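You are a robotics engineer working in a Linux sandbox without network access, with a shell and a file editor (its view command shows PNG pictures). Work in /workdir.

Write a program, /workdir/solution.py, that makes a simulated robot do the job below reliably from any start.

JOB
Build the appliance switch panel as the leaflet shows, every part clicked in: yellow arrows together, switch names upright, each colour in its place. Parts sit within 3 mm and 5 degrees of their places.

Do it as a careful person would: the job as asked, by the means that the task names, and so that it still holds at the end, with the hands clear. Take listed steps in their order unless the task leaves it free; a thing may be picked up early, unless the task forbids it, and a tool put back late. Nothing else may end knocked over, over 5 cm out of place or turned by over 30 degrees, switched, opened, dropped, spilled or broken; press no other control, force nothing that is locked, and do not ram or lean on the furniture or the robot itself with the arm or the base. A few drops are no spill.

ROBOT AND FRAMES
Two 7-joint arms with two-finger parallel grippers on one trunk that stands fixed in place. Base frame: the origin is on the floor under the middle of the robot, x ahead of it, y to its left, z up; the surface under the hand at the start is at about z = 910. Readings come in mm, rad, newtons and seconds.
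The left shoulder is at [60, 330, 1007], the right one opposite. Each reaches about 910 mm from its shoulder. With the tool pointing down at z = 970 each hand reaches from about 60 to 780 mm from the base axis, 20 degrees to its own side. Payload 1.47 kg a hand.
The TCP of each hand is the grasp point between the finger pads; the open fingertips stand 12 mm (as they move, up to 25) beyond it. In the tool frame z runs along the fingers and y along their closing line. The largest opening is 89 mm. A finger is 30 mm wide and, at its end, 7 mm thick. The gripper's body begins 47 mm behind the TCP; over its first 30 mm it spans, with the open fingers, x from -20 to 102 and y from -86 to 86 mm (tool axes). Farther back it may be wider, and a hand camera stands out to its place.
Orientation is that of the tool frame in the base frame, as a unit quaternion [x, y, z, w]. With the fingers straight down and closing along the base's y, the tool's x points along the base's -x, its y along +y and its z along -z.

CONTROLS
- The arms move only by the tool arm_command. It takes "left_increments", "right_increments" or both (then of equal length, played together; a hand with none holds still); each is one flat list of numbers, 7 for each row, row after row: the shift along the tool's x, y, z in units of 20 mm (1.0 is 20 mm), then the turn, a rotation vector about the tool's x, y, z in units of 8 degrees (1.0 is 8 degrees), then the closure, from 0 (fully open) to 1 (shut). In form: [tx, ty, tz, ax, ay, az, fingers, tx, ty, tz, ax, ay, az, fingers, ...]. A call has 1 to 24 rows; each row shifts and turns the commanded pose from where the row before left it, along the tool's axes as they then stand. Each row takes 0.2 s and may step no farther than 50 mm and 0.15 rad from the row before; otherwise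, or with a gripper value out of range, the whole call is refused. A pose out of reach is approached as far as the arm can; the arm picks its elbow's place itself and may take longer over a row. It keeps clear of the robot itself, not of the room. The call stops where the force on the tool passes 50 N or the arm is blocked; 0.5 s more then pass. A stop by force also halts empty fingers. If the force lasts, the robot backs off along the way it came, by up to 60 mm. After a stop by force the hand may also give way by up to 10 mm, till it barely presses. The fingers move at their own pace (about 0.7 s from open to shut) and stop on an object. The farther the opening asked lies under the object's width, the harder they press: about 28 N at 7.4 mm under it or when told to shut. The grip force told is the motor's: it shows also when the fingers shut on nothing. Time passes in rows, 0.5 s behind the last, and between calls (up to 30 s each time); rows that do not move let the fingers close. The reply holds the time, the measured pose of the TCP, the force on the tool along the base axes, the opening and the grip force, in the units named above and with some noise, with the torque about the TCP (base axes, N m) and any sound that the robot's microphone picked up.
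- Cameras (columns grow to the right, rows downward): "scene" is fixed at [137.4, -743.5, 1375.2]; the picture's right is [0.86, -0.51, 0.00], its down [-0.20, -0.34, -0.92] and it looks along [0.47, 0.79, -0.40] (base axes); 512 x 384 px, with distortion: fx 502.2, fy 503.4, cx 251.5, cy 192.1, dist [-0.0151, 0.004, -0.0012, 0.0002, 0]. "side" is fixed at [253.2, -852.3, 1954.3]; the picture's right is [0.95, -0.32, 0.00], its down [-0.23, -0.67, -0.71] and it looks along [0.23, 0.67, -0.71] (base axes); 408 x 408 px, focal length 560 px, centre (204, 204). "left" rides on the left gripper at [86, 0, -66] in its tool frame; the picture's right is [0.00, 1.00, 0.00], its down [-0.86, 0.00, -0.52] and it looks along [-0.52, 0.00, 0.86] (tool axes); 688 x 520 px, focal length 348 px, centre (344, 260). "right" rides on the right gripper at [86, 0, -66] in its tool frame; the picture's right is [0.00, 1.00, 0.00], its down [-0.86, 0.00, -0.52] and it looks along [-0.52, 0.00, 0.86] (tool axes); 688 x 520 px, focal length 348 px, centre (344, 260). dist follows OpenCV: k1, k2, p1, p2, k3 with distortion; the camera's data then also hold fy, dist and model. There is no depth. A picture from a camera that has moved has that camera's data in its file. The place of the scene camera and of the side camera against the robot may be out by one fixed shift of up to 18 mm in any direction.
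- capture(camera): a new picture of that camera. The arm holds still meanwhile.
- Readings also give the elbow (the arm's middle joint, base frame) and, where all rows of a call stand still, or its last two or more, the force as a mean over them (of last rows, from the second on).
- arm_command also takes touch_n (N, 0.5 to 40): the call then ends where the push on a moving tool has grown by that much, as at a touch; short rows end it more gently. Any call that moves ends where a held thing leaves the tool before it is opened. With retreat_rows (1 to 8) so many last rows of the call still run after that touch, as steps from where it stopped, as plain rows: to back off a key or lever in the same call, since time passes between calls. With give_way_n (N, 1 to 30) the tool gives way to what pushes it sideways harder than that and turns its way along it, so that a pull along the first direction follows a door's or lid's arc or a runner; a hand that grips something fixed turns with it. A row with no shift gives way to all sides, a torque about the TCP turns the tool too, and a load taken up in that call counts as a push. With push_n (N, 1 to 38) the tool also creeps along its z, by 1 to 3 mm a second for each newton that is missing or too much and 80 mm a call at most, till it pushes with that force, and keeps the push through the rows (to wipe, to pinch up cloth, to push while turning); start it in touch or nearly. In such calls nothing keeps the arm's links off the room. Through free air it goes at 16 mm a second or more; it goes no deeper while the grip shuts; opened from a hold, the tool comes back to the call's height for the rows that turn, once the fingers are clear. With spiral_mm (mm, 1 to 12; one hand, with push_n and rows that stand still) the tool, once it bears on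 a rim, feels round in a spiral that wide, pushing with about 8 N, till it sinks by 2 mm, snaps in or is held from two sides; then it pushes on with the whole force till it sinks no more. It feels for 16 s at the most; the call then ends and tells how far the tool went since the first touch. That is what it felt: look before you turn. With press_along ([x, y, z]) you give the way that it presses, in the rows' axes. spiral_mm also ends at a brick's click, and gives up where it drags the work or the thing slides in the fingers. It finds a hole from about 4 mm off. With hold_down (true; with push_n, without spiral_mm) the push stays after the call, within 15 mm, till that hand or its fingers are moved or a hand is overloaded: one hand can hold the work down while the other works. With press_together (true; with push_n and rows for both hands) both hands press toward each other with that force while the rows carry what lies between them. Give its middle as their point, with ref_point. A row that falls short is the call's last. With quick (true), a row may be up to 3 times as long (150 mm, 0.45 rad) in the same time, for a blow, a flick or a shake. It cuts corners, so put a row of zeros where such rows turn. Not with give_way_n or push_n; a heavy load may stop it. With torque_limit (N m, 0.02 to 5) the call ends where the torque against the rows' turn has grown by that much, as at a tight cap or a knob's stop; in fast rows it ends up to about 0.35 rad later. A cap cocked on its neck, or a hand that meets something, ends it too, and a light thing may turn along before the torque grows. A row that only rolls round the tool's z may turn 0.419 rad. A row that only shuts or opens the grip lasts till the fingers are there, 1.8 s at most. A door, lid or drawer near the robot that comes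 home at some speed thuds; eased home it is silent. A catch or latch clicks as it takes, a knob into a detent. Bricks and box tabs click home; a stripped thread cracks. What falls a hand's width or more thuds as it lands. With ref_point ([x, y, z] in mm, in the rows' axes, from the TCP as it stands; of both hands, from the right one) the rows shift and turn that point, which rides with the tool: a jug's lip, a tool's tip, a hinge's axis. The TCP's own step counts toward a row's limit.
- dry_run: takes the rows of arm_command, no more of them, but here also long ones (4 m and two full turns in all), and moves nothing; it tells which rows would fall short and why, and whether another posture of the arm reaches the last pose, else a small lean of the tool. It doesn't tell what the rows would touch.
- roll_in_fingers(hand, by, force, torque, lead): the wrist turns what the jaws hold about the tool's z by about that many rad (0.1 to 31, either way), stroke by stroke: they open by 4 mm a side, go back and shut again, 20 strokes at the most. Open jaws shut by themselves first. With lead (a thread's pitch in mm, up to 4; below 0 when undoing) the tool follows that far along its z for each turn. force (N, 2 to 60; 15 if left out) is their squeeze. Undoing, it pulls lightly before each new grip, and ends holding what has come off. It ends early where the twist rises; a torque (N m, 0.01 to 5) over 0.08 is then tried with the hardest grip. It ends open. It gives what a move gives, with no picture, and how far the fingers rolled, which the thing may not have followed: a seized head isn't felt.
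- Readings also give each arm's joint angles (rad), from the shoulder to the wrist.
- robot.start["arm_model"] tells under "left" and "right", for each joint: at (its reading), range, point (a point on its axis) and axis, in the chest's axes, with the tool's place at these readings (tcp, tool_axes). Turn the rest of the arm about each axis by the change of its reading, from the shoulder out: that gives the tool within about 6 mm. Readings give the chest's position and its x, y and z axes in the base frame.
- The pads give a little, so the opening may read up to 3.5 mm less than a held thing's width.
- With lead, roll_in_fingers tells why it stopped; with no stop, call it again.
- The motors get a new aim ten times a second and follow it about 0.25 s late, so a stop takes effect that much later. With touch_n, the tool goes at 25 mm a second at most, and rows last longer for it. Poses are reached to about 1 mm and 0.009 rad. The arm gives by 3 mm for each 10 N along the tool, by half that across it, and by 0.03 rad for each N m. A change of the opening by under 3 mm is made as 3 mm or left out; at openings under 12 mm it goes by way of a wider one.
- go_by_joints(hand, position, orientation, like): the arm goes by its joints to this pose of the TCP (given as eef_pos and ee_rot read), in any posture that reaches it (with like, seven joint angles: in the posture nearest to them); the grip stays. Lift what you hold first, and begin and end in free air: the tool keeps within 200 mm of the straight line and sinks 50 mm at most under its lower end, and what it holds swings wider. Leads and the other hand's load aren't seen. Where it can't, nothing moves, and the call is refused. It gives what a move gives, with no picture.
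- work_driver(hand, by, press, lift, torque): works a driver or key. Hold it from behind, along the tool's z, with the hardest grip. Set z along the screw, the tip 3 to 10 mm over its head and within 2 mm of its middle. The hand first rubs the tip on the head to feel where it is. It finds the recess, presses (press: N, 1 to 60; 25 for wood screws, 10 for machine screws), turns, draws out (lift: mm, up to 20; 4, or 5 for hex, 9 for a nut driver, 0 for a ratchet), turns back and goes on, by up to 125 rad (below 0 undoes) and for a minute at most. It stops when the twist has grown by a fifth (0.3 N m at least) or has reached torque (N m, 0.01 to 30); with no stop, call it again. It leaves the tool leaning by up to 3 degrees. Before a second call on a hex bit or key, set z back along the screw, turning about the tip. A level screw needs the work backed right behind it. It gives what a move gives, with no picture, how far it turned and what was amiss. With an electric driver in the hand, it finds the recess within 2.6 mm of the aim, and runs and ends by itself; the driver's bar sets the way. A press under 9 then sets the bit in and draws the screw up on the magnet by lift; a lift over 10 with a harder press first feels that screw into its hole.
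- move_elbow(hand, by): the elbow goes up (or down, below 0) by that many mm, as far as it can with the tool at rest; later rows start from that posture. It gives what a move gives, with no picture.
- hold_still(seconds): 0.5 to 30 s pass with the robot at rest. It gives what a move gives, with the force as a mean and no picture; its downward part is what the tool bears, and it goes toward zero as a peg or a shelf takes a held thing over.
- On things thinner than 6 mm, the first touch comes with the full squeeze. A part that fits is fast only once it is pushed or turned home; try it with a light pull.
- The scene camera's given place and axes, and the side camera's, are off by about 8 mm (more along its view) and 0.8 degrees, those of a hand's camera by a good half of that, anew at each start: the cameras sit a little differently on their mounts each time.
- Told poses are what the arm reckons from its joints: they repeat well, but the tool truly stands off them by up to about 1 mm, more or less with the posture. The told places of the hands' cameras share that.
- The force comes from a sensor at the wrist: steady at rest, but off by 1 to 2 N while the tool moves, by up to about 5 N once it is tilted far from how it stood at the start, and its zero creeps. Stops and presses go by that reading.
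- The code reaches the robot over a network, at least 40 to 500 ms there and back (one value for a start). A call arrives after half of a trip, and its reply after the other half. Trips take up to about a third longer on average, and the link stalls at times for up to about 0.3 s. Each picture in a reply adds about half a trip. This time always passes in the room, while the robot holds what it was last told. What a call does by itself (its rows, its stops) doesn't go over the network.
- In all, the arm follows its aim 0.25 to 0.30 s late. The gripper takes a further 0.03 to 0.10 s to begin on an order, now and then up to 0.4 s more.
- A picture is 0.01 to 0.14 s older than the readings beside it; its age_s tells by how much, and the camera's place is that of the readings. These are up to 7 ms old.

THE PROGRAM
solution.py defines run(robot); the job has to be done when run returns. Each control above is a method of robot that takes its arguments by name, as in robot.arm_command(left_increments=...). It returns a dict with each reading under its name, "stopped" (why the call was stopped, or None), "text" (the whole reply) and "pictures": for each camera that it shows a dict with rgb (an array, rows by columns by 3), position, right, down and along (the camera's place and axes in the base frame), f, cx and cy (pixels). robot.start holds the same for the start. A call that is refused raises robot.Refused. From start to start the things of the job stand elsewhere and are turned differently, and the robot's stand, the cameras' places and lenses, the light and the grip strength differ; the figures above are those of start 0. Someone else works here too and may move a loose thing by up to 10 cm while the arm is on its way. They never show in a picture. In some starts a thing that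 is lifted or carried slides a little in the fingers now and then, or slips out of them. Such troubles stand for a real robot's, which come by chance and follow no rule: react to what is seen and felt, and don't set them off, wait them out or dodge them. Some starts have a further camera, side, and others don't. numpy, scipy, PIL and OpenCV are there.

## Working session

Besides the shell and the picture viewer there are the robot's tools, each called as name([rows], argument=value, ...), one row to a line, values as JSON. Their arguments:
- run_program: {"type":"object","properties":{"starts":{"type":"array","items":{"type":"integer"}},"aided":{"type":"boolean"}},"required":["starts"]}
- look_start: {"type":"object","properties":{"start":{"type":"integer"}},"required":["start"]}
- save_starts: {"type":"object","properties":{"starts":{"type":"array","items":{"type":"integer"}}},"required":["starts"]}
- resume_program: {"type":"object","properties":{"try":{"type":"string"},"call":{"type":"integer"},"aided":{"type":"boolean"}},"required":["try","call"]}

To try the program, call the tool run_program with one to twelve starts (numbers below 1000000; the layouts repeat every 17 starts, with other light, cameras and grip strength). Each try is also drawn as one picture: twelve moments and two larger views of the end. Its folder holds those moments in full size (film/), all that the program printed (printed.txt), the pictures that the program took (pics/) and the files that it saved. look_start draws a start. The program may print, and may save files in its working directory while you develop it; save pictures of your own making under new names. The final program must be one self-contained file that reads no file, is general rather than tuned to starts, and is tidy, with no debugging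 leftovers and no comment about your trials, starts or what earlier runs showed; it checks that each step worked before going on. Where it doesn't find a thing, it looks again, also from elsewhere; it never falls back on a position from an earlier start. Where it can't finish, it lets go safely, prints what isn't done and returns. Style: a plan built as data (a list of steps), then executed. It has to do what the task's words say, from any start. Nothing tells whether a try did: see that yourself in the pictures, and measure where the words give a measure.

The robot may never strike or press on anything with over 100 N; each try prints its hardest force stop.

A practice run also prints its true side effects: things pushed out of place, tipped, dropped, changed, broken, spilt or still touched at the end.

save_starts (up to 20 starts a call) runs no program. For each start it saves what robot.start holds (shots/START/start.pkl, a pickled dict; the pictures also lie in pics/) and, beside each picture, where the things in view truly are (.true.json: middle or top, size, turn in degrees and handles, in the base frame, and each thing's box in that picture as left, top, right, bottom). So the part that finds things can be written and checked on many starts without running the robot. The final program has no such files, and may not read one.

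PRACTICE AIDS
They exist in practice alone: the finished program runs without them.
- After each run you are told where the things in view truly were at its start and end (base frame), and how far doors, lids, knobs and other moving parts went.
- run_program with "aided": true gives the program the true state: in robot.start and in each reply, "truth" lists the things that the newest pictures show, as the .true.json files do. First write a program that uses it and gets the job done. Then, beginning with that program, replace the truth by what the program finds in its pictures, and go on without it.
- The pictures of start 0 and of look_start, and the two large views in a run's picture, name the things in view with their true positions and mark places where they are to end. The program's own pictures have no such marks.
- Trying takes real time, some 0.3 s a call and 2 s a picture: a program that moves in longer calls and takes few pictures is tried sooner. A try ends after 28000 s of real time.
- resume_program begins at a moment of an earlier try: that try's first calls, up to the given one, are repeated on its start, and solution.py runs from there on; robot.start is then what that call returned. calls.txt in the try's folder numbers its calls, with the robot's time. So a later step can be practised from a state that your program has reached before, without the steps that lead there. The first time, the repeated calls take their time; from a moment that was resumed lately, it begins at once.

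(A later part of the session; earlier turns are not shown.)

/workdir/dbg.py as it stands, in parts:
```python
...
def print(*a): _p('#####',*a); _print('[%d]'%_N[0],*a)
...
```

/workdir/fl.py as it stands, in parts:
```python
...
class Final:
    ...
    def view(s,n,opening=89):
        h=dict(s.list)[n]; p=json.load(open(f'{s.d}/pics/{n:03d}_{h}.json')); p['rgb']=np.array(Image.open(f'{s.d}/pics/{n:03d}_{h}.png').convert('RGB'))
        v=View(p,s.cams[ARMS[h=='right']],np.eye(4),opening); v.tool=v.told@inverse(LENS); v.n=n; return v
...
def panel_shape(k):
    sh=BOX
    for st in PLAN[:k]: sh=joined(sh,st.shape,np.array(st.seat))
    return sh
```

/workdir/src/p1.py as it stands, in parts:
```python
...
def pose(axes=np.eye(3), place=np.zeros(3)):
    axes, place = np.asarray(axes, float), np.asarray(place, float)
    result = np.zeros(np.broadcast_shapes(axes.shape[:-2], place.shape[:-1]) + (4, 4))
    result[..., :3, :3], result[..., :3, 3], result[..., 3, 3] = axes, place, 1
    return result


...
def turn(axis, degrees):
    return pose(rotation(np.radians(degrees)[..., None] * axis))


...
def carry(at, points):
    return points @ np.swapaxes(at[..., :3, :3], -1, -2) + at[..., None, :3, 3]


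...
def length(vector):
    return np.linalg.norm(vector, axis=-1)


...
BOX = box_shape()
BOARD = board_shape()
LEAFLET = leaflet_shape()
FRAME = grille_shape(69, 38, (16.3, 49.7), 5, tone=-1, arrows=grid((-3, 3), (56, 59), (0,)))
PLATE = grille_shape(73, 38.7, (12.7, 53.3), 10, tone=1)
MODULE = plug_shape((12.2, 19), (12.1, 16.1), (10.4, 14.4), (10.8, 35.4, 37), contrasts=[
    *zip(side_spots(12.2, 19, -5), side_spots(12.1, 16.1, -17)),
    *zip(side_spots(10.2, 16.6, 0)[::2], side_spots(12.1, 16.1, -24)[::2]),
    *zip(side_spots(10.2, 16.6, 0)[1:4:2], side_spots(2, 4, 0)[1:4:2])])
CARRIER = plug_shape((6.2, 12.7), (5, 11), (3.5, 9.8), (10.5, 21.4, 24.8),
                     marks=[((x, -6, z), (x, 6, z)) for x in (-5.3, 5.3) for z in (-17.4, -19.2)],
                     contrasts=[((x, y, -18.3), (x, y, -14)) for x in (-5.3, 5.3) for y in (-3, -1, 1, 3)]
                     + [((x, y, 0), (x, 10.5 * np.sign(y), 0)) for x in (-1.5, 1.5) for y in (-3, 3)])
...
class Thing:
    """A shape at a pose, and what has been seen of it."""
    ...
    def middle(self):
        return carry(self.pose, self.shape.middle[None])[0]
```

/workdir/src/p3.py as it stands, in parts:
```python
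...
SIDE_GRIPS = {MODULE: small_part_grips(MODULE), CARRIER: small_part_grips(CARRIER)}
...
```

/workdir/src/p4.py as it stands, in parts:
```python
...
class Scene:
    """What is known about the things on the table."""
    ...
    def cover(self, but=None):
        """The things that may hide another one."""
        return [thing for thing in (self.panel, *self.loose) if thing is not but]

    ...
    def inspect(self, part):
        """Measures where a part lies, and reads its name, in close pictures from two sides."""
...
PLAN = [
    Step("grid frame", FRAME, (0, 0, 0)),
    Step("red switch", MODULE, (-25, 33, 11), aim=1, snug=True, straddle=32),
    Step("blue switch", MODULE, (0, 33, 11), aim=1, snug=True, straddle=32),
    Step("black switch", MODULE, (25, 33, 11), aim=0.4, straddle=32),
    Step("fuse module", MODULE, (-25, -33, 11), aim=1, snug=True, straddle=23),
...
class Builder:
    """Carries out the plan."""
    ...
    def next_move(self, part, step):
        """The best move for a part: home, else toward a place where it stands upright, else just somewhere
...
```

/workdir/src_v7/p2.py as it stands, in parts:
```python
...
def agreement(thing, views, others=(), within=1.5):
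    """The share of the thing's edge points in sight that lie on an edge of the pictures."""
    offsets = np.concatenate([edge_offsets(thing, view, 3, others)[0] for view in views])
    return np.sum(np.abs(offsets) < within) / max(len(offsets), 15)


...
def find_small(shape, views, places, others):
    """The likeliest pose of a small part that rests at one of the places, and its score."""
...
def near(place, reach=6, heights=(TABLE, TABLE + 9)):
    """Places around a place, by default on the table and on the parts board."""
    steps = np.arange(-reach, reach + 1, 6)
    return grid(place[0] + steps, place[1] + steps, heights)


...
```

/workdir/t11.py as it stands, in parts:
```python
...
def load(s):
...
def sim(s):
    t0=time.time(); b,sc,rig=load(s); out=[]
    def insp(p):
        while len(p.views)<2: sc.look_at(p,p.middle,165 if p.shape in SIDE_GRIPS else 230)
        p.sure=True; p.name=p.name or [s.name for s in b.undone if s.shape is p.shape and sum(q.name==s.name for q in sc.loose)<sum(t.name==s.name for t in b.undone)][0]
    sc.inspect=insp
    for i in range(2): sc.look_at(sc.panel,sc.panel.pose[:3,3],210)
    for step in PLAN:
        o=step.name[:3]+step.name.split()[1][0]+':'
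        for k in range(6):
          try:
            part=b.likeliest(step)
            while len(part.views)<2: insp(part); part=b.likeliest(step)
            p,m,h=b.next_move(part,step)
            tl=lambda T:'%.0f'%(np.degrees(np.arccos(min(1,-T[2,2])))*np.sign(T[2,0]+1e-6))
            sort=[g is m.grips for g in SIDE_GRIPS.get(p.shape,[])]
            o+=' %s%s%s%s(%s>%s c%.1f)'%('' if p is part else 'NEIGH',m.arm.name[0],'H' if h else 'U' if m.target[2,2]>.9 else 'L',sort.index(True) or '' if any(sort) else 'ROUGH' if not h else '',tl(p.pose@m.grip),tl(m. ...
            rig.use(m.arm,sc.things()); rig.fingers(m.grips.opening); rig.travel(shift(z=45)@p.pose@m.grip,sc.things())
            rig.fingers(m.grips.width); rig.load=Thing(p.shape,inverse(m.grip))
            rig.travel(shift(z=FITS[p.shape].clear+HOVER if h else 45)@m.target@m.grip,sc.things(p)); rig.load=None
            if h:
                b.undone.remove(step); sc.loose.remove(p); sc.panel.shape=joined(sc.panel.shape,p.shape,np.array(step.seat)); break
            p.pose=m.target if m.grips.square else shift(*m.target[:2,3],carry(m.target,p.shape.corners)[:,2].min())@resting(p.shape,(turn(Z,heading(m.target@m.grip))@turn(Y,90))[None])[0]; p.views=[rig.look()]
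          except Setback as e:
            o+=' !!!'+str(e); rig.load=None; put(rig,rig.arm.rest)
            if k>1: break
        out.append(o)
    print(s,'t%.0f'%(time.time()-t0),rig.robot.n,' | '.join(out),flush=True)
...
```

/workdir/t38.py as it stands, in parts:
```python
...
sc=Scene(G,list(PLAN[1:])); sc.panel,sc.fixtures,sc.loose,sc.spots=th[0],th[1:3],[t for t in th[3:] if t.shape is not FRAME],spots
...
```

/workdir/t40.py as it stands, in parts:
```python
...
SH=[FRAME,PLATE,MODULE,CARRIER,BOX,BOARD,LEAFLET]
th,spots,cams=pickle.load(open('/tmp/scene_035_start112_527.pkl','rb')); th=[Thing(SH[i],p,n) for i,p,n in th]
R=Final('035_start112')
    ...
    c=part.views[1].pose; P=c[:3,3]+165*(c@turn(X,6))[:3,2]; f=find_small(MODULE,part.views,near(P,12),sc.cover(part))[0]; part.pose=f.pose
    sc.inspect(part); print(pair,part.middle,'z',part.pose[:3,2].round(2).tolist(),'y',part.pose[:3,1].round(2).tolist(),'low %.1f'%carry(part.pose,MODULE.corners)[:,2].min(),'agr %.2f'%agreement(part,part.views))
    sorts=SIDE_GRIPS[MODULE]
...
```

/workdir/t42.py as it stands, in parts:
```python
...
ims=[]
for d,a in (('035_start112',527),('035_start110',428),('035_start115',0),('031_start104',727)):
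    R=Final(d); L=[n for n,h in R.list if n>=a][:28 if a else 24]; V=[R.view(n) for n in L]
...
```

```bash
cd /workdir; cat src/p2.py
```

```text
# --------------------------------------------------------------------------------------- seeing

RANDOM = np.random.default_rng(0)
TURNS = 8   # directions that edges are sorted into


class Camera:
    """What is learned about one hand's camera: how it sits on its mount, and how wood looks in it."""

    def __init__(self):
        self.mount = np.eye(4)
        self.wood_tint = self.wood_light = None


class View:
    """One picture, with maps of its edges and of what is not wood."""

    def __init__(self, picture, camera, tool, opening):
        self.camera, self.tool, self.opening = camera, tool, opening
        axes = np.array([picture["right"], picture["down"], picture["along"]], float).T
        self.told = pose(Rotation.from_matrix(axes).as_matrix(), picture["position"])
        self.focal, self.centre = picture["f"], np.array([picture["cx"], picture["cy"]]) - 0.5
        self.rgb = np.asarray(picture["rgb"])

    @property
    def pose(self):
        return self.told @ self.camera.mount

    def project(self, points):
        local = carry(inverse(self.pose), points)
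        return self.centre + self.focal * local[..., :2] / np.maximum(local[..., 2:], 1)

    def sample(self, values, points):
        """A map's values at points of the room; zero outside the picture and on the fingers."""
        values = self.map(values) if isinstance(values, str) else values
        pixels = np.clip(np.rint(self.project(points)), 0, np.array(values.shape[1::-1]) - 1).astype(int)
        return values[pixels[..., 1], pixels[..., 0]]

    @lru_cache(72)
    def map(self, name, *arguments):
        """One of the maps that the methods below make; only the latest ones are kept."""
        return getattr(self, "_" + name)(*arguments)

    def _clear(self):
        clear = np.zeros(self.rgb.shape[:2], np.uint8)
        clear[3:-26, 3:-3] = 1
        for points in corners(finger_blocks(self.opening)):
            cv2.fillConvexPoly(clear, cv2.convexHull(self.project(carry(self.tool, points)).astype(np.int32)), 0)
        return cv2.erode(clear, np.ones((7, 7), np.uint8))

    def _shade(self):
        return np.log(cv2.GaussianBlur(self.rgb.astype(np.float32), (0, 0), 0.7) + 25)

    def _light(self):
        return (self.map("shade")[..., 1] - self.camera.wood_light) * self.map("clear")

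    def _yellow(self):
        return np.clip(self.tint()[..., 1] - self.camera.wood_tint[1] - 0.2, 0, 0.5) * self.map("clear")

    def tint(self):
        """The logarithms of red over green and of green over blue."""
        logs = np.log(cv2.GaussianBlur(self.rgb.astype(np.float32), (0, 0), 1.2) + 6)
        return logs[..., :2] - logs[..., 1:]

    def _foreign(self):
        """From -1 on wood to 1 on what is greyer or redder than wood."""
        tint = self.tint() - self.camera.wood_tint
        grey = (-tint[..., 0] - tint[..., 1] - 0.27) / 0.09
        red = (tint[..., 0] - 0.6 * tint[..., 1] - 0.09) / 0.05
        return (np.clip(np.maximum(grey, red), -1, 1) * self.map("clear")).astype(np.float16)

    def _edges(self, spread):
        """For each direction, how clear an edge runs within so many pixels, in hundredths."""
        across, down = (cv2.Sobel(self.map("shade"), -1, *order, scale=1 / 8) for order in ((1, 0), (0, 1)))
        xx, xy, yy = (cv2.GaussianBlur(np.einsum("ijk,ijk->ij", a, b), (0, 0), 0.8)
                      for a, b in ((across, across), (across, down), (down, down)))
        disc = cv2.getStructuringElement(cv2.MORPH_ELLIPSE, (spread // 2 * 2 + 1,) * 2)
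        maps = []
        for angle in np.arange(TURNS) * 2 * np.pi / TURNS:
            lean = (yy - xx) * np.float32(np.cos(angle)) - 2 * xy * np.float32(np.sin(angle))
            strength = np.maximum(lean - 0.45 * (xx + yy), 0)
            strength = cv2.dilate(np.sqrt(strength / (strength + 0.006)), disc)
            strength = cv2.GaussianBlur(strength, (0, 0), max(spread / 2.5, 0.3))
            maps.append(((strength - 0.3) * 100 * self.map("clear")).astype(np.int8))
        return np.array(maps)

    def hidden(self, points, things):
        """Which points of the room are out of the picture, or behind the fingers or the things."""
        hidden = self.sample("clear", points) == 0
        for thing in things:
            back = inverse(thing.pose)
            hidden |= blocked(carry(back, points), carry(back, self.pose[None, :3, 3]), thing.shape.blocks)
        return hidden


def learn_wood(camera, views):
    """Takes the middling tint of the warm-coloured pixels for that of wood."""
    tints = np.concatenate([view.tint()[:320:4, ::4].reshape(-1, 2) for view in views])
    warmth = tints.sum(1)
    warm = warmth > np.percentile(warmth, 75) - 0.25
    camera.wood_tint = np.median(tints[warm], 0)
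    camera.wood_light = np.median(np.concatenate([view.map("shade")[:320:4, ::4, 1].ravel() for view in views])[warm])


def likeness(shape, poses, views, spread=None):
    """How well the pictures bear out each pose of a shape: by its faces, and by its edges too
    where a spread in pixels is given. One is about the most that a full view adds."""
    total = np.zeros(len(poses))
    for view, first in product(views, range(0, len(poses), 4000)):
        at = poses[first:first + 4000]
        eye = carry(inverse(at), view.pose[None, :3, 3])[:, 0] - shape.middle
        edges, spots, contrasts = (seen[(eye @ SIGHT_LINES.T).argmax(1)] for seen in shape.seen_from)
        score = 0.5 * dot(view.sample("foreign", carry(at, shape.spots)), spots * 1.0) / len(shape.spots)
        if shape.tone:
            score += 0.5 * shape.tone * np.clip(view.sample("light", carry(at, shape.spots)), -0.5, 0.5).mean(1)
        if len(shape.contrasts):
            light, dark = (carry(at, shape.contrasts[:, i]) for i in (0, 1))
            step = np.clip((view.sample("light", light) - view.sample("light", dark)) / 0.5, -1, 1)
            score += 0.7 * dot(step, contrasts * view.sample("clear", light)) / len(shape.contrasts)
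        if spread is not None:
            score += 2.5 * dot(edge_strengths(shape, at, view, spread), edges) / len(shape.points)
        total[first:first + 4000] += score
    return total


def edge_strengths(shape, poses, view, spread):
    local = (inverse(view.pose) @ poses).astype(np.float32)
    x, y, z = np.moveaxis(local[:, :3, :3] @ shape.points.T.astype(np.float32) + local[:, :3, 3:], 1, 0)
    dx, dy, dz = np.moveaxis(local[:, :3, :3] @ shape.tangents.T.astype(np.float32), 1, 0)
    x, y = x / np.maximum(z, 1), y / np.maximum(z, 1)
    direction = np.rint(np.arctan2(dy - y * dz, dx - x * dz) * (TURNS / np.pi)).astype(int) % TURNS
    maps = view.map("edges", spread)
    column = np.clip(x * view.focal + view.centre[0] + 0.5, 0, maps.shape[2] - 1).astype(int)
    row = np.clip(y * view.focal + view.centre[1] + 0.5, 0, maps.shape[1] - 1).astype(int)
    return maps[direction, row, column] / 100


def distinct(shape, poses, scores, count, apart):
    """The best poses that differ from each other, half turns about z counting as the same."""
    marks, chosen = carry(poses, shape.corners[[0, 7]]), []
    twins = carry(poses, shape.corners[[0, 7]] * (-1, -1, 1))
    scores = scores.copy()
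    while len(chosen) < count and scores.max() > -np.inf:
        chosen.append(scores.argmax())
        for other in (marks, twins):
            scores[length(other - marks[chosen[-1]]).max(1) < apart] = -np.inf
    return poses[chosen]


def climb(shape, poses, views, spread, shifts, turns, rounds=4, tries=40):
    """Improves each pose by random steps of shrinking size; gives the poses and their scores."""
    centre = pose(place=shape.middle)
    for size in np.geomspace(1, 0.4, rounds):
        steps = RANDOM.normal(size=(len(poses), tries, 6)) * np.r_[shifts, np.radians(turns)] * size
        steps[:, 0] = 0
        trials = nudged(poses[:, None] @ centre, steps) @ inverse(centre)
        scores = likeness(shape, trials.reshape(-1, 4, 4), views, spread).reshape(len(poses), tries)
        poses = trials[np.arange(len(poses)), scores.argmax(1)]
    return poses, scores.max(1)


def edge_offsets(thing, view, reach, others):
    """Seeks each edge point that shows within reach pixels across its edge.

    Gives how far off the edge lies, and how that changes with the thing's pose and the camera's.
    Points for which no edge is found get an offset that is not a number.
    """
    points = carry(thing.pose, thing.shape.points)
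    shown = ~view.hidden(points, [thing, *others]) & (points[:, 2] > TABLE - 3)
    points, tangents = points[shown], thing.shape.tangents[shown] @ thing.pose[:3, :3].T
    if not len(points):
        return np.zeros(0), np.zeros((0, 6)), np.zeros((0, 6))
    pixels = view.project(points)
    along = unit(view.project(points + 0.1 * tangents) - pixels)
    across = along[:, ::-1] * (1, -1)
    steps = np.arange(-reach - 1, reach + 1.1, 0.5)
    line = pixels[:, None] + across[:, None] * steps[:, None]
    profile = sum(cv2.remap(view.map("shade"), (line + side * along[:, None]).astype(np.float32), None,
                            cv2.INTER_LINEAR) for side in (-2, 0, 2)) / 3
    slope = length(profile[:, 2:] - profile[:, :-2])
    before, here, after = slope[:, :-2], slope[:, 1:-1], slope[:, 2:]
    steps = steps[2:-2]
    merit = (here >= after) * (here > before) * np.minimum(here, 0.2) * np.exp(-2 * (steps / reach) ** 2)
    best = np.arange(len(points)), merit.argmax(1)
    between = 0.25 * (before - after)[best] / np.minimum((before - 2 * here + after)[best], -1e-6)
    offsets = np.where(merit[best] > 0.022, steps[best[1]] + np.clip(between, -0.5, 0.5), np.nan)

    local = carry(inverse(view.pose), points)
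    in_camera = np.c_[across, -dot(across, local[:, :2]) / local[:, 2]] * view.focal / local[:, 2:]
    in_room = in_camera @ view.pose[:3, :3].T
    return (offsets, np.c_[in_room, np.cross(points - thing.pose[:3, 3], in_room)],
            -np.c_[in_camera, np.cross(local, in_camera)])


def stiffness(shifts, turns, axes=np.eye(3)):
    """The weight of a belief that a pose is right within so many mm and degrees along the axes."""
    both = np.kron(np.eye(2), axes)
    return both @ np.diag(1 / np.r_[np.ones(3) * shifts, np.radians(np.ones(3) * turns)] ** 2) @ both.T


def align(things, views, beliefs, reaches=(4, 3, 2), others=(), cameras=()):
    """Fits the poses of the things, and the mounts of the given cameras, to the edges in the views."""
    believed = [thing.pose for thing in things]
    size = 6 * (len(things) + len(cameras))
    for reach in reaches:
        offsets, slopes = [], []
        for (i, thing), view in product(enumerate(things), views):
            found, by_pose, by_mount = edge_offsets(thing, view, reach, [*others, *things[:i], *things[i + 1:]])
            slope = np.zeros((len(found), size // 6, 6))
            slope[:, i] = by_pose
            if view.camera in cameras:
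                slope[:, len(things) + cameras.index(view.camera)] = by_mount
            offsets.append(found[np.isfinite(found)])
            slopes.append(slope[np.isfinite(found)].reshape(-1, size))
        offsets, slopes = np.concatenate(offsets), np.concatenate(slopes)
        weight, pull, step = np.zeros((size, size)), np.zeros(size), np.zeros(size)
        priors = [(belief, difference(old, thing.pose)) for thing, old, belief in zip(things, believed, beliefs)]
        priors += [(stiffness(4, 0.5), difference(np.eye(4), camera.mount)) for camera in cameras]
        for i, (belief, gap) in enumerate(priors):
            weight[6 * i:6 * i + 6, 6 * i:6 * i + 6], pull[6 * i:6 * i + 6] = belief, belief @ gap
        for tolerance in np.geomspace(reach / 2, max(0.6, reach / 6), 5):
            trusted = slopes.T / (1 + ((offsets - slopes @ step) / tolerance) ** 2)
            step = np.linalg.solve(weight + trusted @ slopes, pull + trusted @ offsets)
        for thing, change in zip(things, step.reshape(-1, 6)):
            thing.pose = nudged(thing.pose, change)
        for camera, change in zip(cameras, step.reshape(-1, 6)[len(things):]):
            camera.mount = camera.mount @ nudged(np.eye(4), change)


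def agreement(thing, views, others=(), within=1.5):
    """The share of the thing's edge points in sight that lie on an edge of the pictures."""
    offsets = np.concatenate([edge_offsets(thing, view, 3, others)[0] for view in views])
    return np.sum(np.abs(offsets) < within) / max(len(offsets), 15)


def refit(thing, guesses, view, belief, others=()):
    """Fits a thing that may have shifted a little to one picture, starting from many guesses."""
    shape, before = thing.shape, thing.pose
    starts = distinct(shape, guesses, likeness(shape, guesses, [view], 5), 8, 2.5)
    trials = [Thing(shape, at) for at in (before, *starts)]
    for trial in trials:
        align([trial], [view], [belief], (4, 3, 2), others)
    poses = np.array([trial.pose for trial in trials])
    moved = np.array([length(difference(at, before) * np.repeat([0.006, 0.6], 3)) for at in poses])
    scores = [agreement(trial, [view], others) for trial in trials] + 0.5 * likeness(shape, poses, [view], 2) - moved
    thing.pose = poses[scores.argmax()]
    return agreement(thing, [view], others, 2)


def find_large(shape, views, stance, yaws, area=((330, 800), (-520, 560)), step=8, leans=0.3):
    """Finds a large thing anywhere in an area, given its height and tilt as a pose."""
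    places = grid(*(np.arange(low, high + 1, step) for low, high in area), (0,))
    rough = chain(pose(place=places), turn(Z, yaws[::5]), stance)
    cover = sum(view.sample("foreign", carry(rough, shape.spots)).astype(np.float32) for view in views)
    cover = np.clip(cover, -1, 1).mean(1).reshape(len(places), -1).max(1)
    seeds = chain(pose(place=places[np.argsort(-cover)[:max(len(places) // 12, 600)]]), turn(Z, yaws), stance)
    best = distinct(shape, seeds, likeness(shape, seeds, views, 10), 12, 20)
    best, scores = climb(shape, best, views, 5, (3, 3, 1.5 + leans / 2), (leans, leans, 2))
    return Thing(shape, best[scores.argmax()])


def face_arrow(thing, views, yaws, others=()):
    """Turns the thing's pose so that y points along its yellow arrow; False if none shows."""
    options = thing.pose @ turn(Z, yaws)
    yellow = np.zeros(len(options))
    for view, (i, option) in product(views, enumerate(options)):
        spots = carry(option, thing.shape.arrows)
        yellow[i] += np.sum(view.sample("yellow", spots) * ~view.hidden(spots, [thing, *others]))
    thing.pose = options[yellow.argmax()]
    return yellow.max() > 0.5 + 2 * np.sort(yellow)[-2]


def unexplained(view, things):
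    """The view's map of what is not wood, with the known things blanked out."""
    known = np.zeros(view.rgb.shape[:2], np.uint8)
    for thing in things:
        for points in carry(thing.pose, corners(thing.shape.blocks)):
            cv2.fillConvexPoly(known, cv2.convexHull(view.project(points).astype(np.int32)), 1)
    return view.map("foreign") * (cv2.dilate(known, np.ones((7, 7), np.uint8)) == 0).astype(np.float32)


def foreignness(views, things, places):
    """From -1 where the views agree on wood to 1 where they agree on something unknown."""
    values = np.array([view.sample(unexplained(view, things), places) for view in views])
    return values.sum(0) / (np.count_nonzero(values, 0) + 1)


def blobs(views, things, area, heights, step=3):
    """Places at which something small and unknown seems to lie, the surest first."""
    ranges = [np.arange(low - 12 * step, high + 12 * step, step) for low, high in area] + [TABLE + np.array(heights)]
    sure = foreignness(views, things, grid(*ranges)).reshape([len(r) for r in ranges])
    sure = cv2.GaussianBlur(sure, (0, 0), 1.3).max(-1)
    sure -= np.maximum(cv2.morphologyEx(sure, cv2.MORPH_OPEN, np.ones((21, 21), np.uint8)), -0.4)
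    places = grid(ranges[0][12:-12], ranges[1][12:-12], (TABLE + 12,))
    merit = cv2.GaussianBlur(sure, (0, 0), 1)[12:-12, 12:-12].ravel()
    found = []
    while merit.max() > 0.45 and len(found) < 32:
        found.append(places[merit.argmax()])
        merit[length(places - found[-1]) < 22] = 0
    return found


LEANS = np.concatenate([turn(Y, [0, -15, 15]), turn(X, [-18, 18])])
RESTS = np.concatenate([chain(turn(Z, np.arange(0, 360, 15)), LEANS, turn(Y, 90)),
                        chain(turn(Z, np.arange(0, 360, 15)), turn(X, 90)),
                        chain(turn(Z, np.arange(0, 180, 15)), turn(X, [0, 180]))])


def resting(shape, attitudes):
    """Poses in which the shape rests on the plane z = 0, with its middle over the origin."""
    poses = attitudes @ pose(place=-shape.middle)
    poses[..., 2, 3] -= carry(poses, shape.corners)[..., 2].min(-1)
    return poses


def best_views(views, point, things, count=5):
    """The nearest views that show a point and its surroundings."""
    around = point + grid((-12, 12), (-12, 12), (10,))
    clear = [view for view in views if view.hidden(around, things).sum() <= 1]
    return sorted(clear, key=lambda view: length(view.pose[:3, 3] - point))[:count]


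def credit(part, views, others):
    """The agreement of a small part with the pictures, less much if its head reaches into another thing."""
    return agreement(part, views, others) - 0.5 * (gaps(part.pose[None], part.shape.blocks[:1], others).min() < -3)


def find_small(shape, views, places, others):
    """The likeliest pose of a small part that rests at one of the places, and its score."""
    spread = int(np.clip(np.median([5 * view.focal / length(view.pose[:3, 3] - places[0]) for view in views]), 7, 11))
    seeds = chain(pose(place=places), resting(shape, RESTS))
    best = distinct(shape, seeds, likeness(shape, seeds, views, spread | 1), 30, 8)
    best, scores = climb(shape, best, views, 5, (2, 2, 2), (5, 5, 5))
    best, scores = climb(shape, distinct(shape, best, scores, 10, 4), views, 3, (1, 1, 1), (3, 3, 3))
    best = distinct(shape, best, scores, 4, 3)
    flipped = best[:2] @ pose(place=shape.middle) @ turn(X, 180) @ pose(place=-shape.middle)
    flipped = climb(shape, flipped, views, 3, (1, 1, 1), (4, 4, 4))[0]
    trials = [Thing(shape, at) for at in (*best, *flipped)]
    for trial in trials:
        align([trial], views, [stiffness(3, 8)], (3, 2, 2), others)
    scores = likeness(shape, np.array([trial.pose for trial in trials]), views, 2) / len(views)
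    scores = (scores + [credit(trial, views, others) for trial in trials]) / 2
    return trials[scores.argmax()], scores.max()


def near(place, reach=6, heights=(TABLE, TABLE + 9)):
    """Places around a place, by default on the table and on the parts board."""
    steps = np.arange(-reach, reach + 1, 6)
    return grid(place[0] + steps, place[1] + steps, heights)


def find_parts(shape, count, views, known, area, hints):
    """Up to so many small parts of a shape, on the table or on the board; hints are further places to check."""
    found, heights = [], (8, 17, 28) if shape is CARRIER else (14, 23, 36)
    for further in ([], hints):
        trials = []
        for place in blobs(views, known + found, area, heights) + further if len(found) < count else []:
            shown = best_views(views, place, known + found)
            if len(shown) > 1:
                trials.append(find_small(shape, shown, near(place), known + found))
        for trial, score in sorted(trials, key=lambda pair: -pair[1]):
            if score > 0.65 and len(found) < count and all(length(trial.middle - old.middle) > 17 for old in found):
                found.append(trial)
    return found


FACE = grid(np.arange(-10.5, 11, 1.5), np.arange(-17.25, 18, 1.5), (0,))


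def painted(*patches):
    """Red over green, green over blue and lightness on a module's face, against its white."""
    colours = np.zeros((len(FACE), 3))
    for x, y, colour in patches:
        colours[(np.abs(FACE[:, 0]) < x) & (y[0] < FACE[:, 1]) & (FACE[:, 1] < y[1])] = colour
    return colours


ROCKERS = {"red": (1.0, 0.1, -1.1), "blue": (-0.45, -0.45, -0.6), "black": (0, 0, -1.1)}
FACES = {colour + " switch": painted((8.2, (-14.2, 5.8), paint), (9, (7.5, 12), (0, 0, -0.3)),
                                     (4, (14, 17), (0.5, 0.6, -0.4))) for colour, paint in ROCKERS.items()}
FACES["fuse module"] = painted((5.6, (-11.5, 11.5), (0, 0, -1.1)))
FADINGS = 1, 0.6, 0.35, 0.2   # how much of a face's contrast is left in glare or in shade
CARRIER_REDS = {"black fuse carrier": 0.24, "brown fuse carrier": 0.53, "red fuse carrier": 1.24}
CARRIER_SKIN = np.concatenate([
    grid(np.linspace(-5, 5, 4), np.linspace(-10.5, 10.5, 7), (0,)), grid((-2, 2), np.linspace(-8, 8, 5), (-24.8,)),
    grid((-6.2, 6.2), np.linspace(-10.5, 10.5, 7), (-2.5, -5, -8)), grid((-5, 5), np.linspace(-9, 9, 7), (-13, -15)),
    grid(np.linspace(-4.5, 4.5, 4), (-12.7, 12.7), (-2.5, -5, -8)), grid((-3, 0, 3), (-11, 11), (-13, -16, -19))])


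def read_face(module, views, others):
    """Names a module by its face and turns its pose so that y points to the lamp; tells whether that is sure."""
    options = [(name, module.pose @ turn(Z, yaw)) for name in FACES for yaw in (0, 180) if "switch" in name or not yaw]
    misfits, weight = np.zeros(len(options)), 0
    for view in views:
        sight = view.pose[:3, 3] - module.pose[:3, 3]
        pixels = (dot(unit(sight), module.pose[:3, 2]) - 0.2) * (view.focal / length(sight)) ** 2
        if pixels > 0 and view.hidden(carry(module.pose, FACE), others).mean() < 0.1:
            colours, weight = np.dstack([view.tint(), view.map("shade")[..., 1]]), weight + pixels
            for i, (name, at) in enumerate(options):
                errors = view.sample(colours, carry(at, FACE)) - np.multiply.outer(FADINGS, FACES[name])
                errors = np.abs(errors - np.median(errors, 1, keepdims=True)) * (1, 1, 0.6)
                misfits[i] += min(pixels, 2) * errors.mean((1, 2)).min()
    sure = weight > 2 and misfits.min() < 0.87 * np.sort(misfits)[1]
    if sure or (weight > 0.7 and not module.sure):
        module.name, module.pose = options[misfits.argmin()]
    return sure


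def read_colour(carrier, views, others):
    """Measures how red a fuse carrier is where it is reddest, since glare makes it look grey."""
    spots, reds = carry(carrier.pose, CARRIER_SKIN), []
    for view in views:
        tints = view.sample(view.tint() - view.camera.wood_tint, spots[~view.hidden(spots, [carrier, *others])])
        reds += list(tints[:, 0] + 0.26)
    if len(reds) > 30:
        carrier.redness = max(np.percentile(reds, 90), 0.1)
    return len(reds) > 30


def name_carriers(carriers, names):
    """Gives each of the carriers another of the names, so that their colours fit best on the whole."""
    def misfit(order):
        return sum(np.log(carrier.redness / CARRIER_REDS[name]) ** 2 for carrier, name in zip(carriers, order))

    for carrier, name in zip(carriers, min(permutations(names), key=misfit)):
        carrier.name = name
```

```bash
cd /workdir; export OMP_NUM_THREADS=1 OPENBLAS_NUM_THREADS=1; sed -i "s/'H' if h else 'U' if m.target\[2,2\]>.9 else 'L'/'H' if h else 'U' if m.target[2,2]>.9 else 'E' if abs(m.target[2,1])>.9 else 'L'/" t11.py; timeout 570 python3 t11.py $(seq 0 16) > t11.txt 2>&1; cat t11.txt | cut -c1-900
```

```text
0 t20 289 grif: | reds: lU(-29>60 c1.6)@508,182 | blus: rL(61>60 c2.2)@525,188 lU(-37>52 c1.5)@508,182 | blas: lL(8>8 c1.2)@630,163 lU(60>-30 c1.3)@508,182 | fusm: rU(-39>45 c1.2)@508,182 | fusm: rL(21>30 c1.2)@504,200 lU(52>-38 c1.3)@508,182 | fusm: rU(59>-30 c2.9)@508,182 | facp: | brof: lL(9>30 c3.7)@629,157 lU(60>-30 c3.1)@508,182 | blaf: lU(52>-30 c3.2)@508,182 | redf: lU3(61>-30 c3.3)@508,182
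1 t18 291 grif: lH(-18>-18 c1.5) | reds: lL(-24>-23 c1.5)@488,367 lU(60>-30 c2.9)@592,143 rH(18>18 c1.6) | blus: lL(38>38 c1.3)@601,159 lU(52>-37 c2.7)@592,143 rH(18>18 c1.4) | blas: lU(-22>52 c4.0)@442,140 | fusm: rU(52>-38 c1.8)@574,-487 | fusm: rL(38>38 c1.3)@595,161 lU(52>-38 c1.6)@442,140 | fusm: rU(-30>60 c2.8)@574,-487 | facp: | brof: | blaf: lL(23>22 c3.6)@504,362 lU(60>-30 c3.5)@450,-279 | redf: lU(-31>52 c4.3)@450,-279
2 t16 270 grif: | reds: lL(43>53 c2.0)@473,336 rU(-37>52 c1.6)@584,-487 | blus: rL4(16>15 c1.2)@570,-499 rU(52>-38 c1.5)@584,-487 | blas: rU(-31>60 c1.7)@584,-487 | fusm: | fusm: rU(-30>60 c2.2)@584,-487 | fusm: rL(19>38 c1.2)@553,159 lU(52>-38 c1.8)@556,141 | facp: | brof: lU(53>-30 c4.3)@556,141 | blaf: lU(-11>68 c3.2)@515,-280 | redf: lU(56>-30 c4.0)@556,141
3 t22 287 grif: | reds: lU(-38>52 c1.6)@480,255 | blus: lL(39>45 c1.4)@466,243 lU(-37>52 c1.6)@480,255 | blas: lU(45>-45 c1.8)@480,255 | fusm: lL(7>8 c1.1)@477,273 lU(52>-38 c1.3)@480,255 | fusm: rU(61>-38 c1.5)@480,255 | fusm: rL(31>30 c1.2)@477,273 lU(52>-38 c1.3)@480,255 | facp: | brof: lL4(5>23 c3.1)@468,255 rU(60>-30 c3.2)@480,255 | blaf: lL(-5>-8 c3.3)@667,169 lU(60>-30 c3.1)@480,255 | redf: lU(65>-15 c2.2)@480,255
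4 t20 305 grif: | reds: lU2(53>-38 c2.3)@517,310 | blus: | blas: lU(-23>68 c3.8)@641,373 | fusm: lL(39>38 c1.4)@544,327 lU(52>-38 c1.3)@547,308 | fusm: lL(15>15 c1.4)@533,320 lU(-37>52 c1.6)@547,308 | fusm: lL(7>8 c1.1)@551,327 lU(52>-38 c1.3)@547,308 | facp: | brof: lLROUGH(0>0 c3.6)@513,-104 rU(60>-30 c3.1)@524,-110 | blaf: lL(5>0 c2.7)@522,-122 rU(60>-30 c3.3)@524,-110 | redf: lU(49>-30 c2.7)@547,308
5 t26 307 grif: | reds: lU(-21>68 c3.9)@515,160 | blus: lU(52>-38 c1.2)@515,160 | blas: rU(43>-38 c1.2)@515,160 | fusm: rL(8>8 c1.4)@475,-485 rU(52>-38 c1.5)@484,-469 | fusm: rL(29>30 c1.2)@518,178 lU(52>-38 c1.4)@515,160 | fusm: rE4(-36>38 c1.4)@521,177 lU1(52>-38 c0.8)@515,160 | facp: | brof: lU(-13>68 c3.1)@544,-259 | blaf: lLROUGH(0>0 c2.5)@524,167 lL(22>22 c3.1)@503,156 lU(60>-30 c3.4)@515,160 | redf: lE4(55>-15 c2.2)@503,162 rU1(-22>68 c1.8)@515,160
6 t23 296 grif: | reds: lU(53>-38 c1.4)@516,259 | blus: rL(37>30 c1.2)@519,277 lU(52>-38 c1.2)@516,259 | blas: lU(47>-38 c3.2)@516,259 | fusm: rL(-8>-8 c2.1)@543,-388 rU(60>-30 c1.3)@516,259 | fusm: rL(31>30 c1.3)@519,277 lU(52>-38 c1.3)@516,259 | fusm: rL(30>30 c1.2)@519,277 lU(52>-38 c1.3)@516,259 | facp: | brof: lL(1>0 c2.8)@566,547 lU(60>-30 c3.1)@516,259 | blaf: lU2(50>-30 c5.3)@516,259 | redf: lL4(10>0 c3.6)@544,586 lU(60>-30 c3.1)@516,259
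7 t15 271 grif: | reds: lU(-31>60 c3.1)@376,-36 | blus: lU(-27>52 c2.5)@376,-36 | blas: | fusm: | fusm: rL3(-2>0 c2.1)@568,-442 rU(52>-38 c1.9)@591,203 | fusm: rL4(19>38 c1.2)@573,203 rU(52>-38 c1.7)@591,203 | facp: | brof: lU(-35>52 c7.0)@591,203 | blaf: lU(64>-15 c3.0)@591,203 | redf: lL4(4>0 c2.9)@587,421 lU(60>-30 c3.2)@591,203
8 t10 227 grif: | reds: lL(0>0 c1.0)@513,195 lU(52>-38 c2.6)@510,177 | blus: lH(18>18 c1.4) | blas: lH(-24>-24 c1.7) | fusm: | fusm: rU(-30>60 c2.5)@581,-449 | fusm: rU(43>-38 c1.3)@581,-449 | facp: | brof: lU(-14>68 c3.1)@597,-237 | blaf: lU(-13>68 c3.2)@597,-237 | redf: lU(-40>52 c4.2)@597,-237
9 t21 298 grif: | reds: lU(52>-37 c2.1)@520,156 | blus: rL(31>30 c1.2)@517,174 lU(52>-38 c1.7)@520,156 | blas: rL(30>30 c1.2)@523,174 lU(52>-38 c1.3)@520,156 | fusm: rU(-37>52 c1.6)@520,156 | fusm: rL(15>15 c1.1)@523,174 lU(52>-38 c1.3)@520,156 | fusm: rE4(43>-30 c1.5)@515,-459 rU1(52>-38 c0.8)@520,156 | facp: | brof: lU(-15>68 c3.0)@509,-263 | blaf: lL(3>0 c2.8)@502,377 lU(60>-30 c3.1)@520,156 | redf: lU(-11>68 c2.4)@509,-263
10 t16 304 grif: | reds: lU(-38>52 c1.5)@511,206 | blus: lU(-23>68 c3.9)@506,418 | blas: lL(30>30 c1.2)@515,224 lU(52>-38 c1.2)@511,206 | fusm: rU(52>-38 c1.6)@511,206 | fusm: rU(53>-38 c1.5)@511,206 | fusm: rU(-38>52 c2.0)@499,-426 | facp: | brof: lL(2>-8 c3.6)@512,533 lU(60>-30 c3.1)@511,206 | blaf: lL(39>38 c3.7)@499,206 rU(60>-30 c3.1)@493,-214 | redf: lU(52>-30 c3.0)@493,-214
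11 t26 323 grif: | reds: lU(60>-30 c1.5)@464,270 | blus: lL4(1>0 c1.0)@446,270 rU(60>-30 c1.7)@464,270 | blas: lU(53>-38 c1.2)@584,283 | fusm: rU(59>-30 c1.6)@464,270 | fusm: lL4(-1>0 c2.8)@566,277 lU(52>-38 c1.3)@584,283 | fusm: lL(30>30 c1.4)@593,300 lU(52>-38 c1.3)@584,283 | facp: | brof: lL(-7>0 c2.5)@590,294 lU(60>-30 c3.5)@584,283 | blaf: lLROUGH(0>0 c3.3)@573,290 lL(-8>-8 c2.9)@504,281 lU(60>-30 c3.3)@494,274 | redf: lL(10>-7 c2.9)@482,269 rU(60>-30 c3.2)@541,-143
12 t22 320 grif: | reds: lU(42>-30 c1.4)@562,255 | blus: lL2(8>8 c2.0)@543,255 rU(52>-37 c2.3)@562,255 | blas: lL(0>0 c1.2)@548,267 lU(-37>52 c2.7)@562,255 | fusm: rL2(1>0 c2.1)@577,-385 rU(52>-38 c1.3)@562,255 | fusm: rL(8>8 c1.4)@582,-389 rU(52>-38 c1.3)@562,255 | fusm: rL4(15>15 c1.3)@454,-373 lU(60>-30 c1.2)@562,255 | facp: | brof: lL(-3>-15 c3.3)@550,251 rU(60>-30 c3.3)@562,255 | blaf: lU(52>-23 c2.9)@562,255 | redf: lU(-31>52 c6.6)@562,255
13 t21 280 grif: | reds: lU(49>-30 c1.1)@576,310 | blus: lL(0>0 c1.5)@562,321 lU(-38>52 c1.9)@576,310 | blas: lL(15>15 c2.9)@477,641 lU(60>-30 c1.9)@576,310 | fusm: rL(-17>-8 c1.4)@573,-338 rU(-30>60 c1.5)@576,310 | fusm: lL2(-7>-8 c4.3)@472,637 lU(60>-30 c1.3)@576,310 | fusm: lU(22>-45 c3.1)@576,310 | facp: | brof: lL(38>30 c3.8)@476,633 lU(60>-30 c3.1)@576,310 | blaf: lL4(-0>0 c2.4)@474,629 lU(60>-30 c3.1)@576,310 | redf: lU(63>-15 c2.6)@576,310
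14 t19 288 grif: lH(18>18 c1.6) | reds: lL(8>8 c1.2)@549,178 lU(-30>60 c2.3)@546,160 | blus: lU(29>30 c1.6)@546,160 | blas: lU(51>-38 c2.0)@426,20 | fusm: rH(18>18 c1.3) | fusm: lU(60>-30 c2.5)@576,160 | fusm: rL(30>30 c1.2)@579,178 lU(52>-38 c2.2)@576,160 | facp: | brof: lL(-1>-8 c2.8)@563,160 rU(60>-30 c4.7)@575,-259 rH(18>18 c1.4) | blaf: lL(-12>-15 c3.0)@564,156 rU(60>-30 c4.4)@575,-259 | redf: lL4(11>7 c2.8)@564,156 rU(60>-30 c4.2)@575,-259
15 t21 281 grif: | reds: lL(-19>-8 c1.3)@517,167 lU(52>-38 c2.2)@520,149 | blus: rL(31>30 c1.1)@524,167 lU(52>-38 c2.0)@520,149 | blas: lU(53>-38 c2.3)@550,151 | fusm: | fusm: rU(-22>68 c1.9)@594,-477 | fusm: lLROUGH(22>22 c3.9)@534,142 rL(15>15 c1.5)@591,-495 rU(52>-38 c1.5)@594,-477 | facp: | brof: lU(64>-23 c3.0)@550,151 | blaf: lL(16>22 c3.6)@626,219 lU(60>-30 c3.6)@550,151 | redf: lL(-11>0 c3.2)@539,146 rU(60>-30 c3.3)@580,-267
16 t15 299 grif: | reds: lU(-38>68 c2.1)@516,159 | blus: rU(-30>60 c1.6)@516,159 | blas: lU(-31>60 c1.7)@516,159 | fusm: rU(52>-38 c1.3)@516,159 | fusm: rL(38>38 c1.2)@512,177 lU(52>-38 c1.3)@516,159 | fusm: rU(43>-38 c1.2)@516,159 | facp: | brof: lU(58>-30 c3.8)@516,159 | blaf: lL(-10>-8 c2.8)@503,159 rU(60>-30 c3.1)@516,159 | redf: lU(-13>68 c3.0)@515,-260
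```

```bash
cd /workdir; export OMP_NUM_THREADS=1 OPENBLAS_NUM_THREADS=1; cat fl.py; cat t38.py; ls /tmp/scene_*; cat > t50.py <<'E'
from fl import *
SH=[FRAME,PLATE,MODULE,CARRIER,BOX,BOARD,LEAFLET]
def show(b,part,step):
    p,m,h=b.next_move(part,step); T=m.target
    sort=[g is m.grips for g in SIDE_GRIPS.get(p.shape,[])]
    print('   ->',p is part,m.arm.name,'H' if h else 'U' if T[2,2]>.9 else 'E' if abs(T[2,1])>.9 else 'L',sort.index(True) if any(sort) else 'rough/home',T[:3,3],'%.1f'%m.cost)
    return p,m,h
th,spots,cams=pickle.load(open('/tmp/scene_035_start112_527.pkl','rb')); th=[Thing(SH[i],p,n) for i,p,n in th]
R=Final('035_start112')
for c,x in zip(R.cams.values(),cams): c.mount,c.wood_tint,c.wood_light=x
b=Builder.__new__(Builder); b.scene=sc=Scene(None,list(PLAN[1:])); sc.panel,sc.fixtures,sc.loose,sc.spots=th[0],th[1:3],th[3:],spots; sc.panel.shape=panel_shape(1)
part=min([p for p in sc.loose if p.shape is MODULE],key=lambda p:length(p.middle[:2]-[507,418]))
for pair in ((629,635),(653,659),(672,676),(695,699),(716,722),(738,742)):
    part.views=[R.view(pair[0],45 if pair[0]!=629 else 89),R.view(pair[1])]
    c=part.views[1].pose; P=c[:3,3]+165*(c@turn(X,6))[:3,2]; f=find_small(MODULE,part.views,near(P,12),sc.cover(part))[0]; part.pose=f.pose
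    sc.inspect(part); print(pair,part.middle,'z',part.pose[:3,2].round(2).tolist(),'y',part.pose[:3,1].round(2).tolist(),'low %.1f'%carry(part.pose,MODULE.corners)[:,2].min(),'agr %.2f'%agreement(part,part.views))
    part.sure=True
    for i in range(5):
        p,m,h=show(b,part,PLAN[1])
        if h: break
        p.pose=m.target
E
timeout 500 python3 t50.py
```

```text
# loader for the pictures of final (undebugged) runs
import rl; from rl import *
import os
class Final:
    def __init__(s,d):
        s.d='runs/'+d; s.cams={a:Camera() for a in ARMS}
        s.list=sorted([(int(os.path.basename(f).split('_')[0]),os.path.basename(f).split('_')[1][:-4]) for f in glob.glob(s.d+'/pics/*.png') if not os.path.basename(f).startswith('000')])
    def view(s,n,opening=89):
        h=dict(s.list)[n]; p=json.load(open(f'{s.d}/pics/{n:03d}_{h}.json')); p['rgb']=np.array(Image.open(f'{s.d}/pics/{n:03d}_{h}.png').convert('RGB'))
        v=View(p,s.cams[ARMS[h=='right']],np.eye(4),opening); v.tool=v.told@inverse(LENS); v.n=n; return v
    def calibrate(s):
        f=s.d+'/calib.pkl'
        if os.path.exists(f):
            st=pickle.load(open(f,'rb'))
        else:
            V=[s.view(n) for n,h in s.list[:24]]
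            for c in s.cams.values(): learn_wood(c,[v for v in V if v.camera is c])
            class G: cameras=s.cams
            S=Scene(G,list(PLAN)); panel,sheets=S.find_panel_and_sheets(V,[FRAME,PLATE])
            st=([(c.mount,c.wood_tint,c.wood_light) for c in s.cams.values()],panel.pose,[x.pose for x in sheets]); pickle.dump(st,open(f,'wb'))
        for c,x in zip(s.cams.values(),st[0]): c.mount,c.wood_tint,c.wood_light=x
        return st[1],st[2]
def panel_shape(k):
    sh=BOX
    for st in PLAN[:k]: sh=joined(sh,st.shape,np.array(st.seat))
    return sh
from fl import *
d,a=sys.argv[1],int(sys.argv[2]); SH=[FRAME,PLATE,MODULE,CARRIER,BOX,BOARD,LEAFLET]
th,spots,cams=pickle.load(open(f'/tmp/scene_{d}.pkl','rb')); th=[Thing(SH[i],p,n) for i,p,n in th]
R=Final(d)
for c,x in zip(R.cams.values(),cams): c.mount,c.wood_tint,c.wood_light=x
class G: cameras=R.cams
sc=Scene(G,list(PLAN[1:])); sc.panel,sc.fixtures,sc.loose,sc.spots=th[0],th[1:3],[t for t in th[3:] if t.shape is not FRAME],spots
sc.panel.shape=panel_shape(1)
V=[R.view(n) for n in [n for n,h in R.list if n>=a][:28]]
sc.interpret(V,[x.shape for x in PLAN[1:]])
for p in sc.loose: print(p.name,p.middle,p.pose[:3,2],p.pose[:3,1])
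sc.panel.shape=BOX; pickle.dump(([(SH.index(t.shape),t.pose,t.name) for t in [sc.panel]+sc.fixtures+sc.loose],sc.spots,cams),open(f'/tmp/scene_{d}_{a}.pkl','wb'))
/tmp/scene_035_start110.pkl
/tmp/scene_035_start110_428.pkl
/tmp/scene_035_start112.pkl
/tmp/scene_035_start112_527.pkl
(629, 635) [508.1 417.6 932.6] z [-0.08, -0.06, -1.0] y [0.84, 0.53, -0.09] low 912.3 agr 0.94
   -> True left E 1 [499.2 399.9 928.9] 1.2
   -> True left U 1 [505.6 417.3 946.9] 1.1
   -> True left H rough/home [ 489.8   47.5 1015.2] 0.0
(653, 659) [505.4 416.9 932.3] z [0.04, 0.09, -1.0] y [0.36, 0.93, 0.1] low 911.9 agr 0.96
   -> True left E 1 [499.2 434.6 928.9] 1.0
   -> True left U 1 [505.6 417.3 946.9] 1.1
   -> True left H rough/home [ 489.8   47.5 1015.2] 0.0
(672, 676) [505.5 417.7 931.9] z [0.05, 0.09, -0.99] y [0.58, 0.81, 0.1] low 911.4 agr 0.95
   -> True left E 1 [499.2 399.9 928.9] 1.0
   -> True left U 1 [505.6 417.3 946.9] 1.1
   -> True left H rough/home [ 489.8   47.5 1015.2] 0.0
(695, 699) [505.6 416.2 932. ] z [-0.09, -0.07, -0.99] y [0.76, 0.64, -0.11] low 911.4 agr 0.98
   -> True left E 1 [511.9 399.9 928.9] 1.2
   -> True left U 1 [505.6 417.3 946.9] 1.1
   -> True left H rough/home [ 489.8   47.5 1015.2] 0.0
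(716, 722) [505.3 418.4 932.6] z [-0.0, -0.1, -0.99] y [-0.11, -0.99, 0.1] low 912.1 agr 0.99
   -> True left E 1 [517.5 403.1 928.9] 1.0
   -> True left U 1 [505.6 417.3 946.9] 1.1
   -> True left H rough/home [ 489.8   47.5 1015.2] 0.0
(738, 742) [506.  417.6 932.2] z [-0.04, -0.11, -0.99] y [0.34, 0.93, -0.11] low 911.6 agr 0.95
   -> True left E 1 [499.2 399.9 928.9] 1.1
   -> True left U 1 [505.6 417.3 946.9] 1.1
   -> True left H rough/home [ 489.8   47.5 1015.2] 0.0
```

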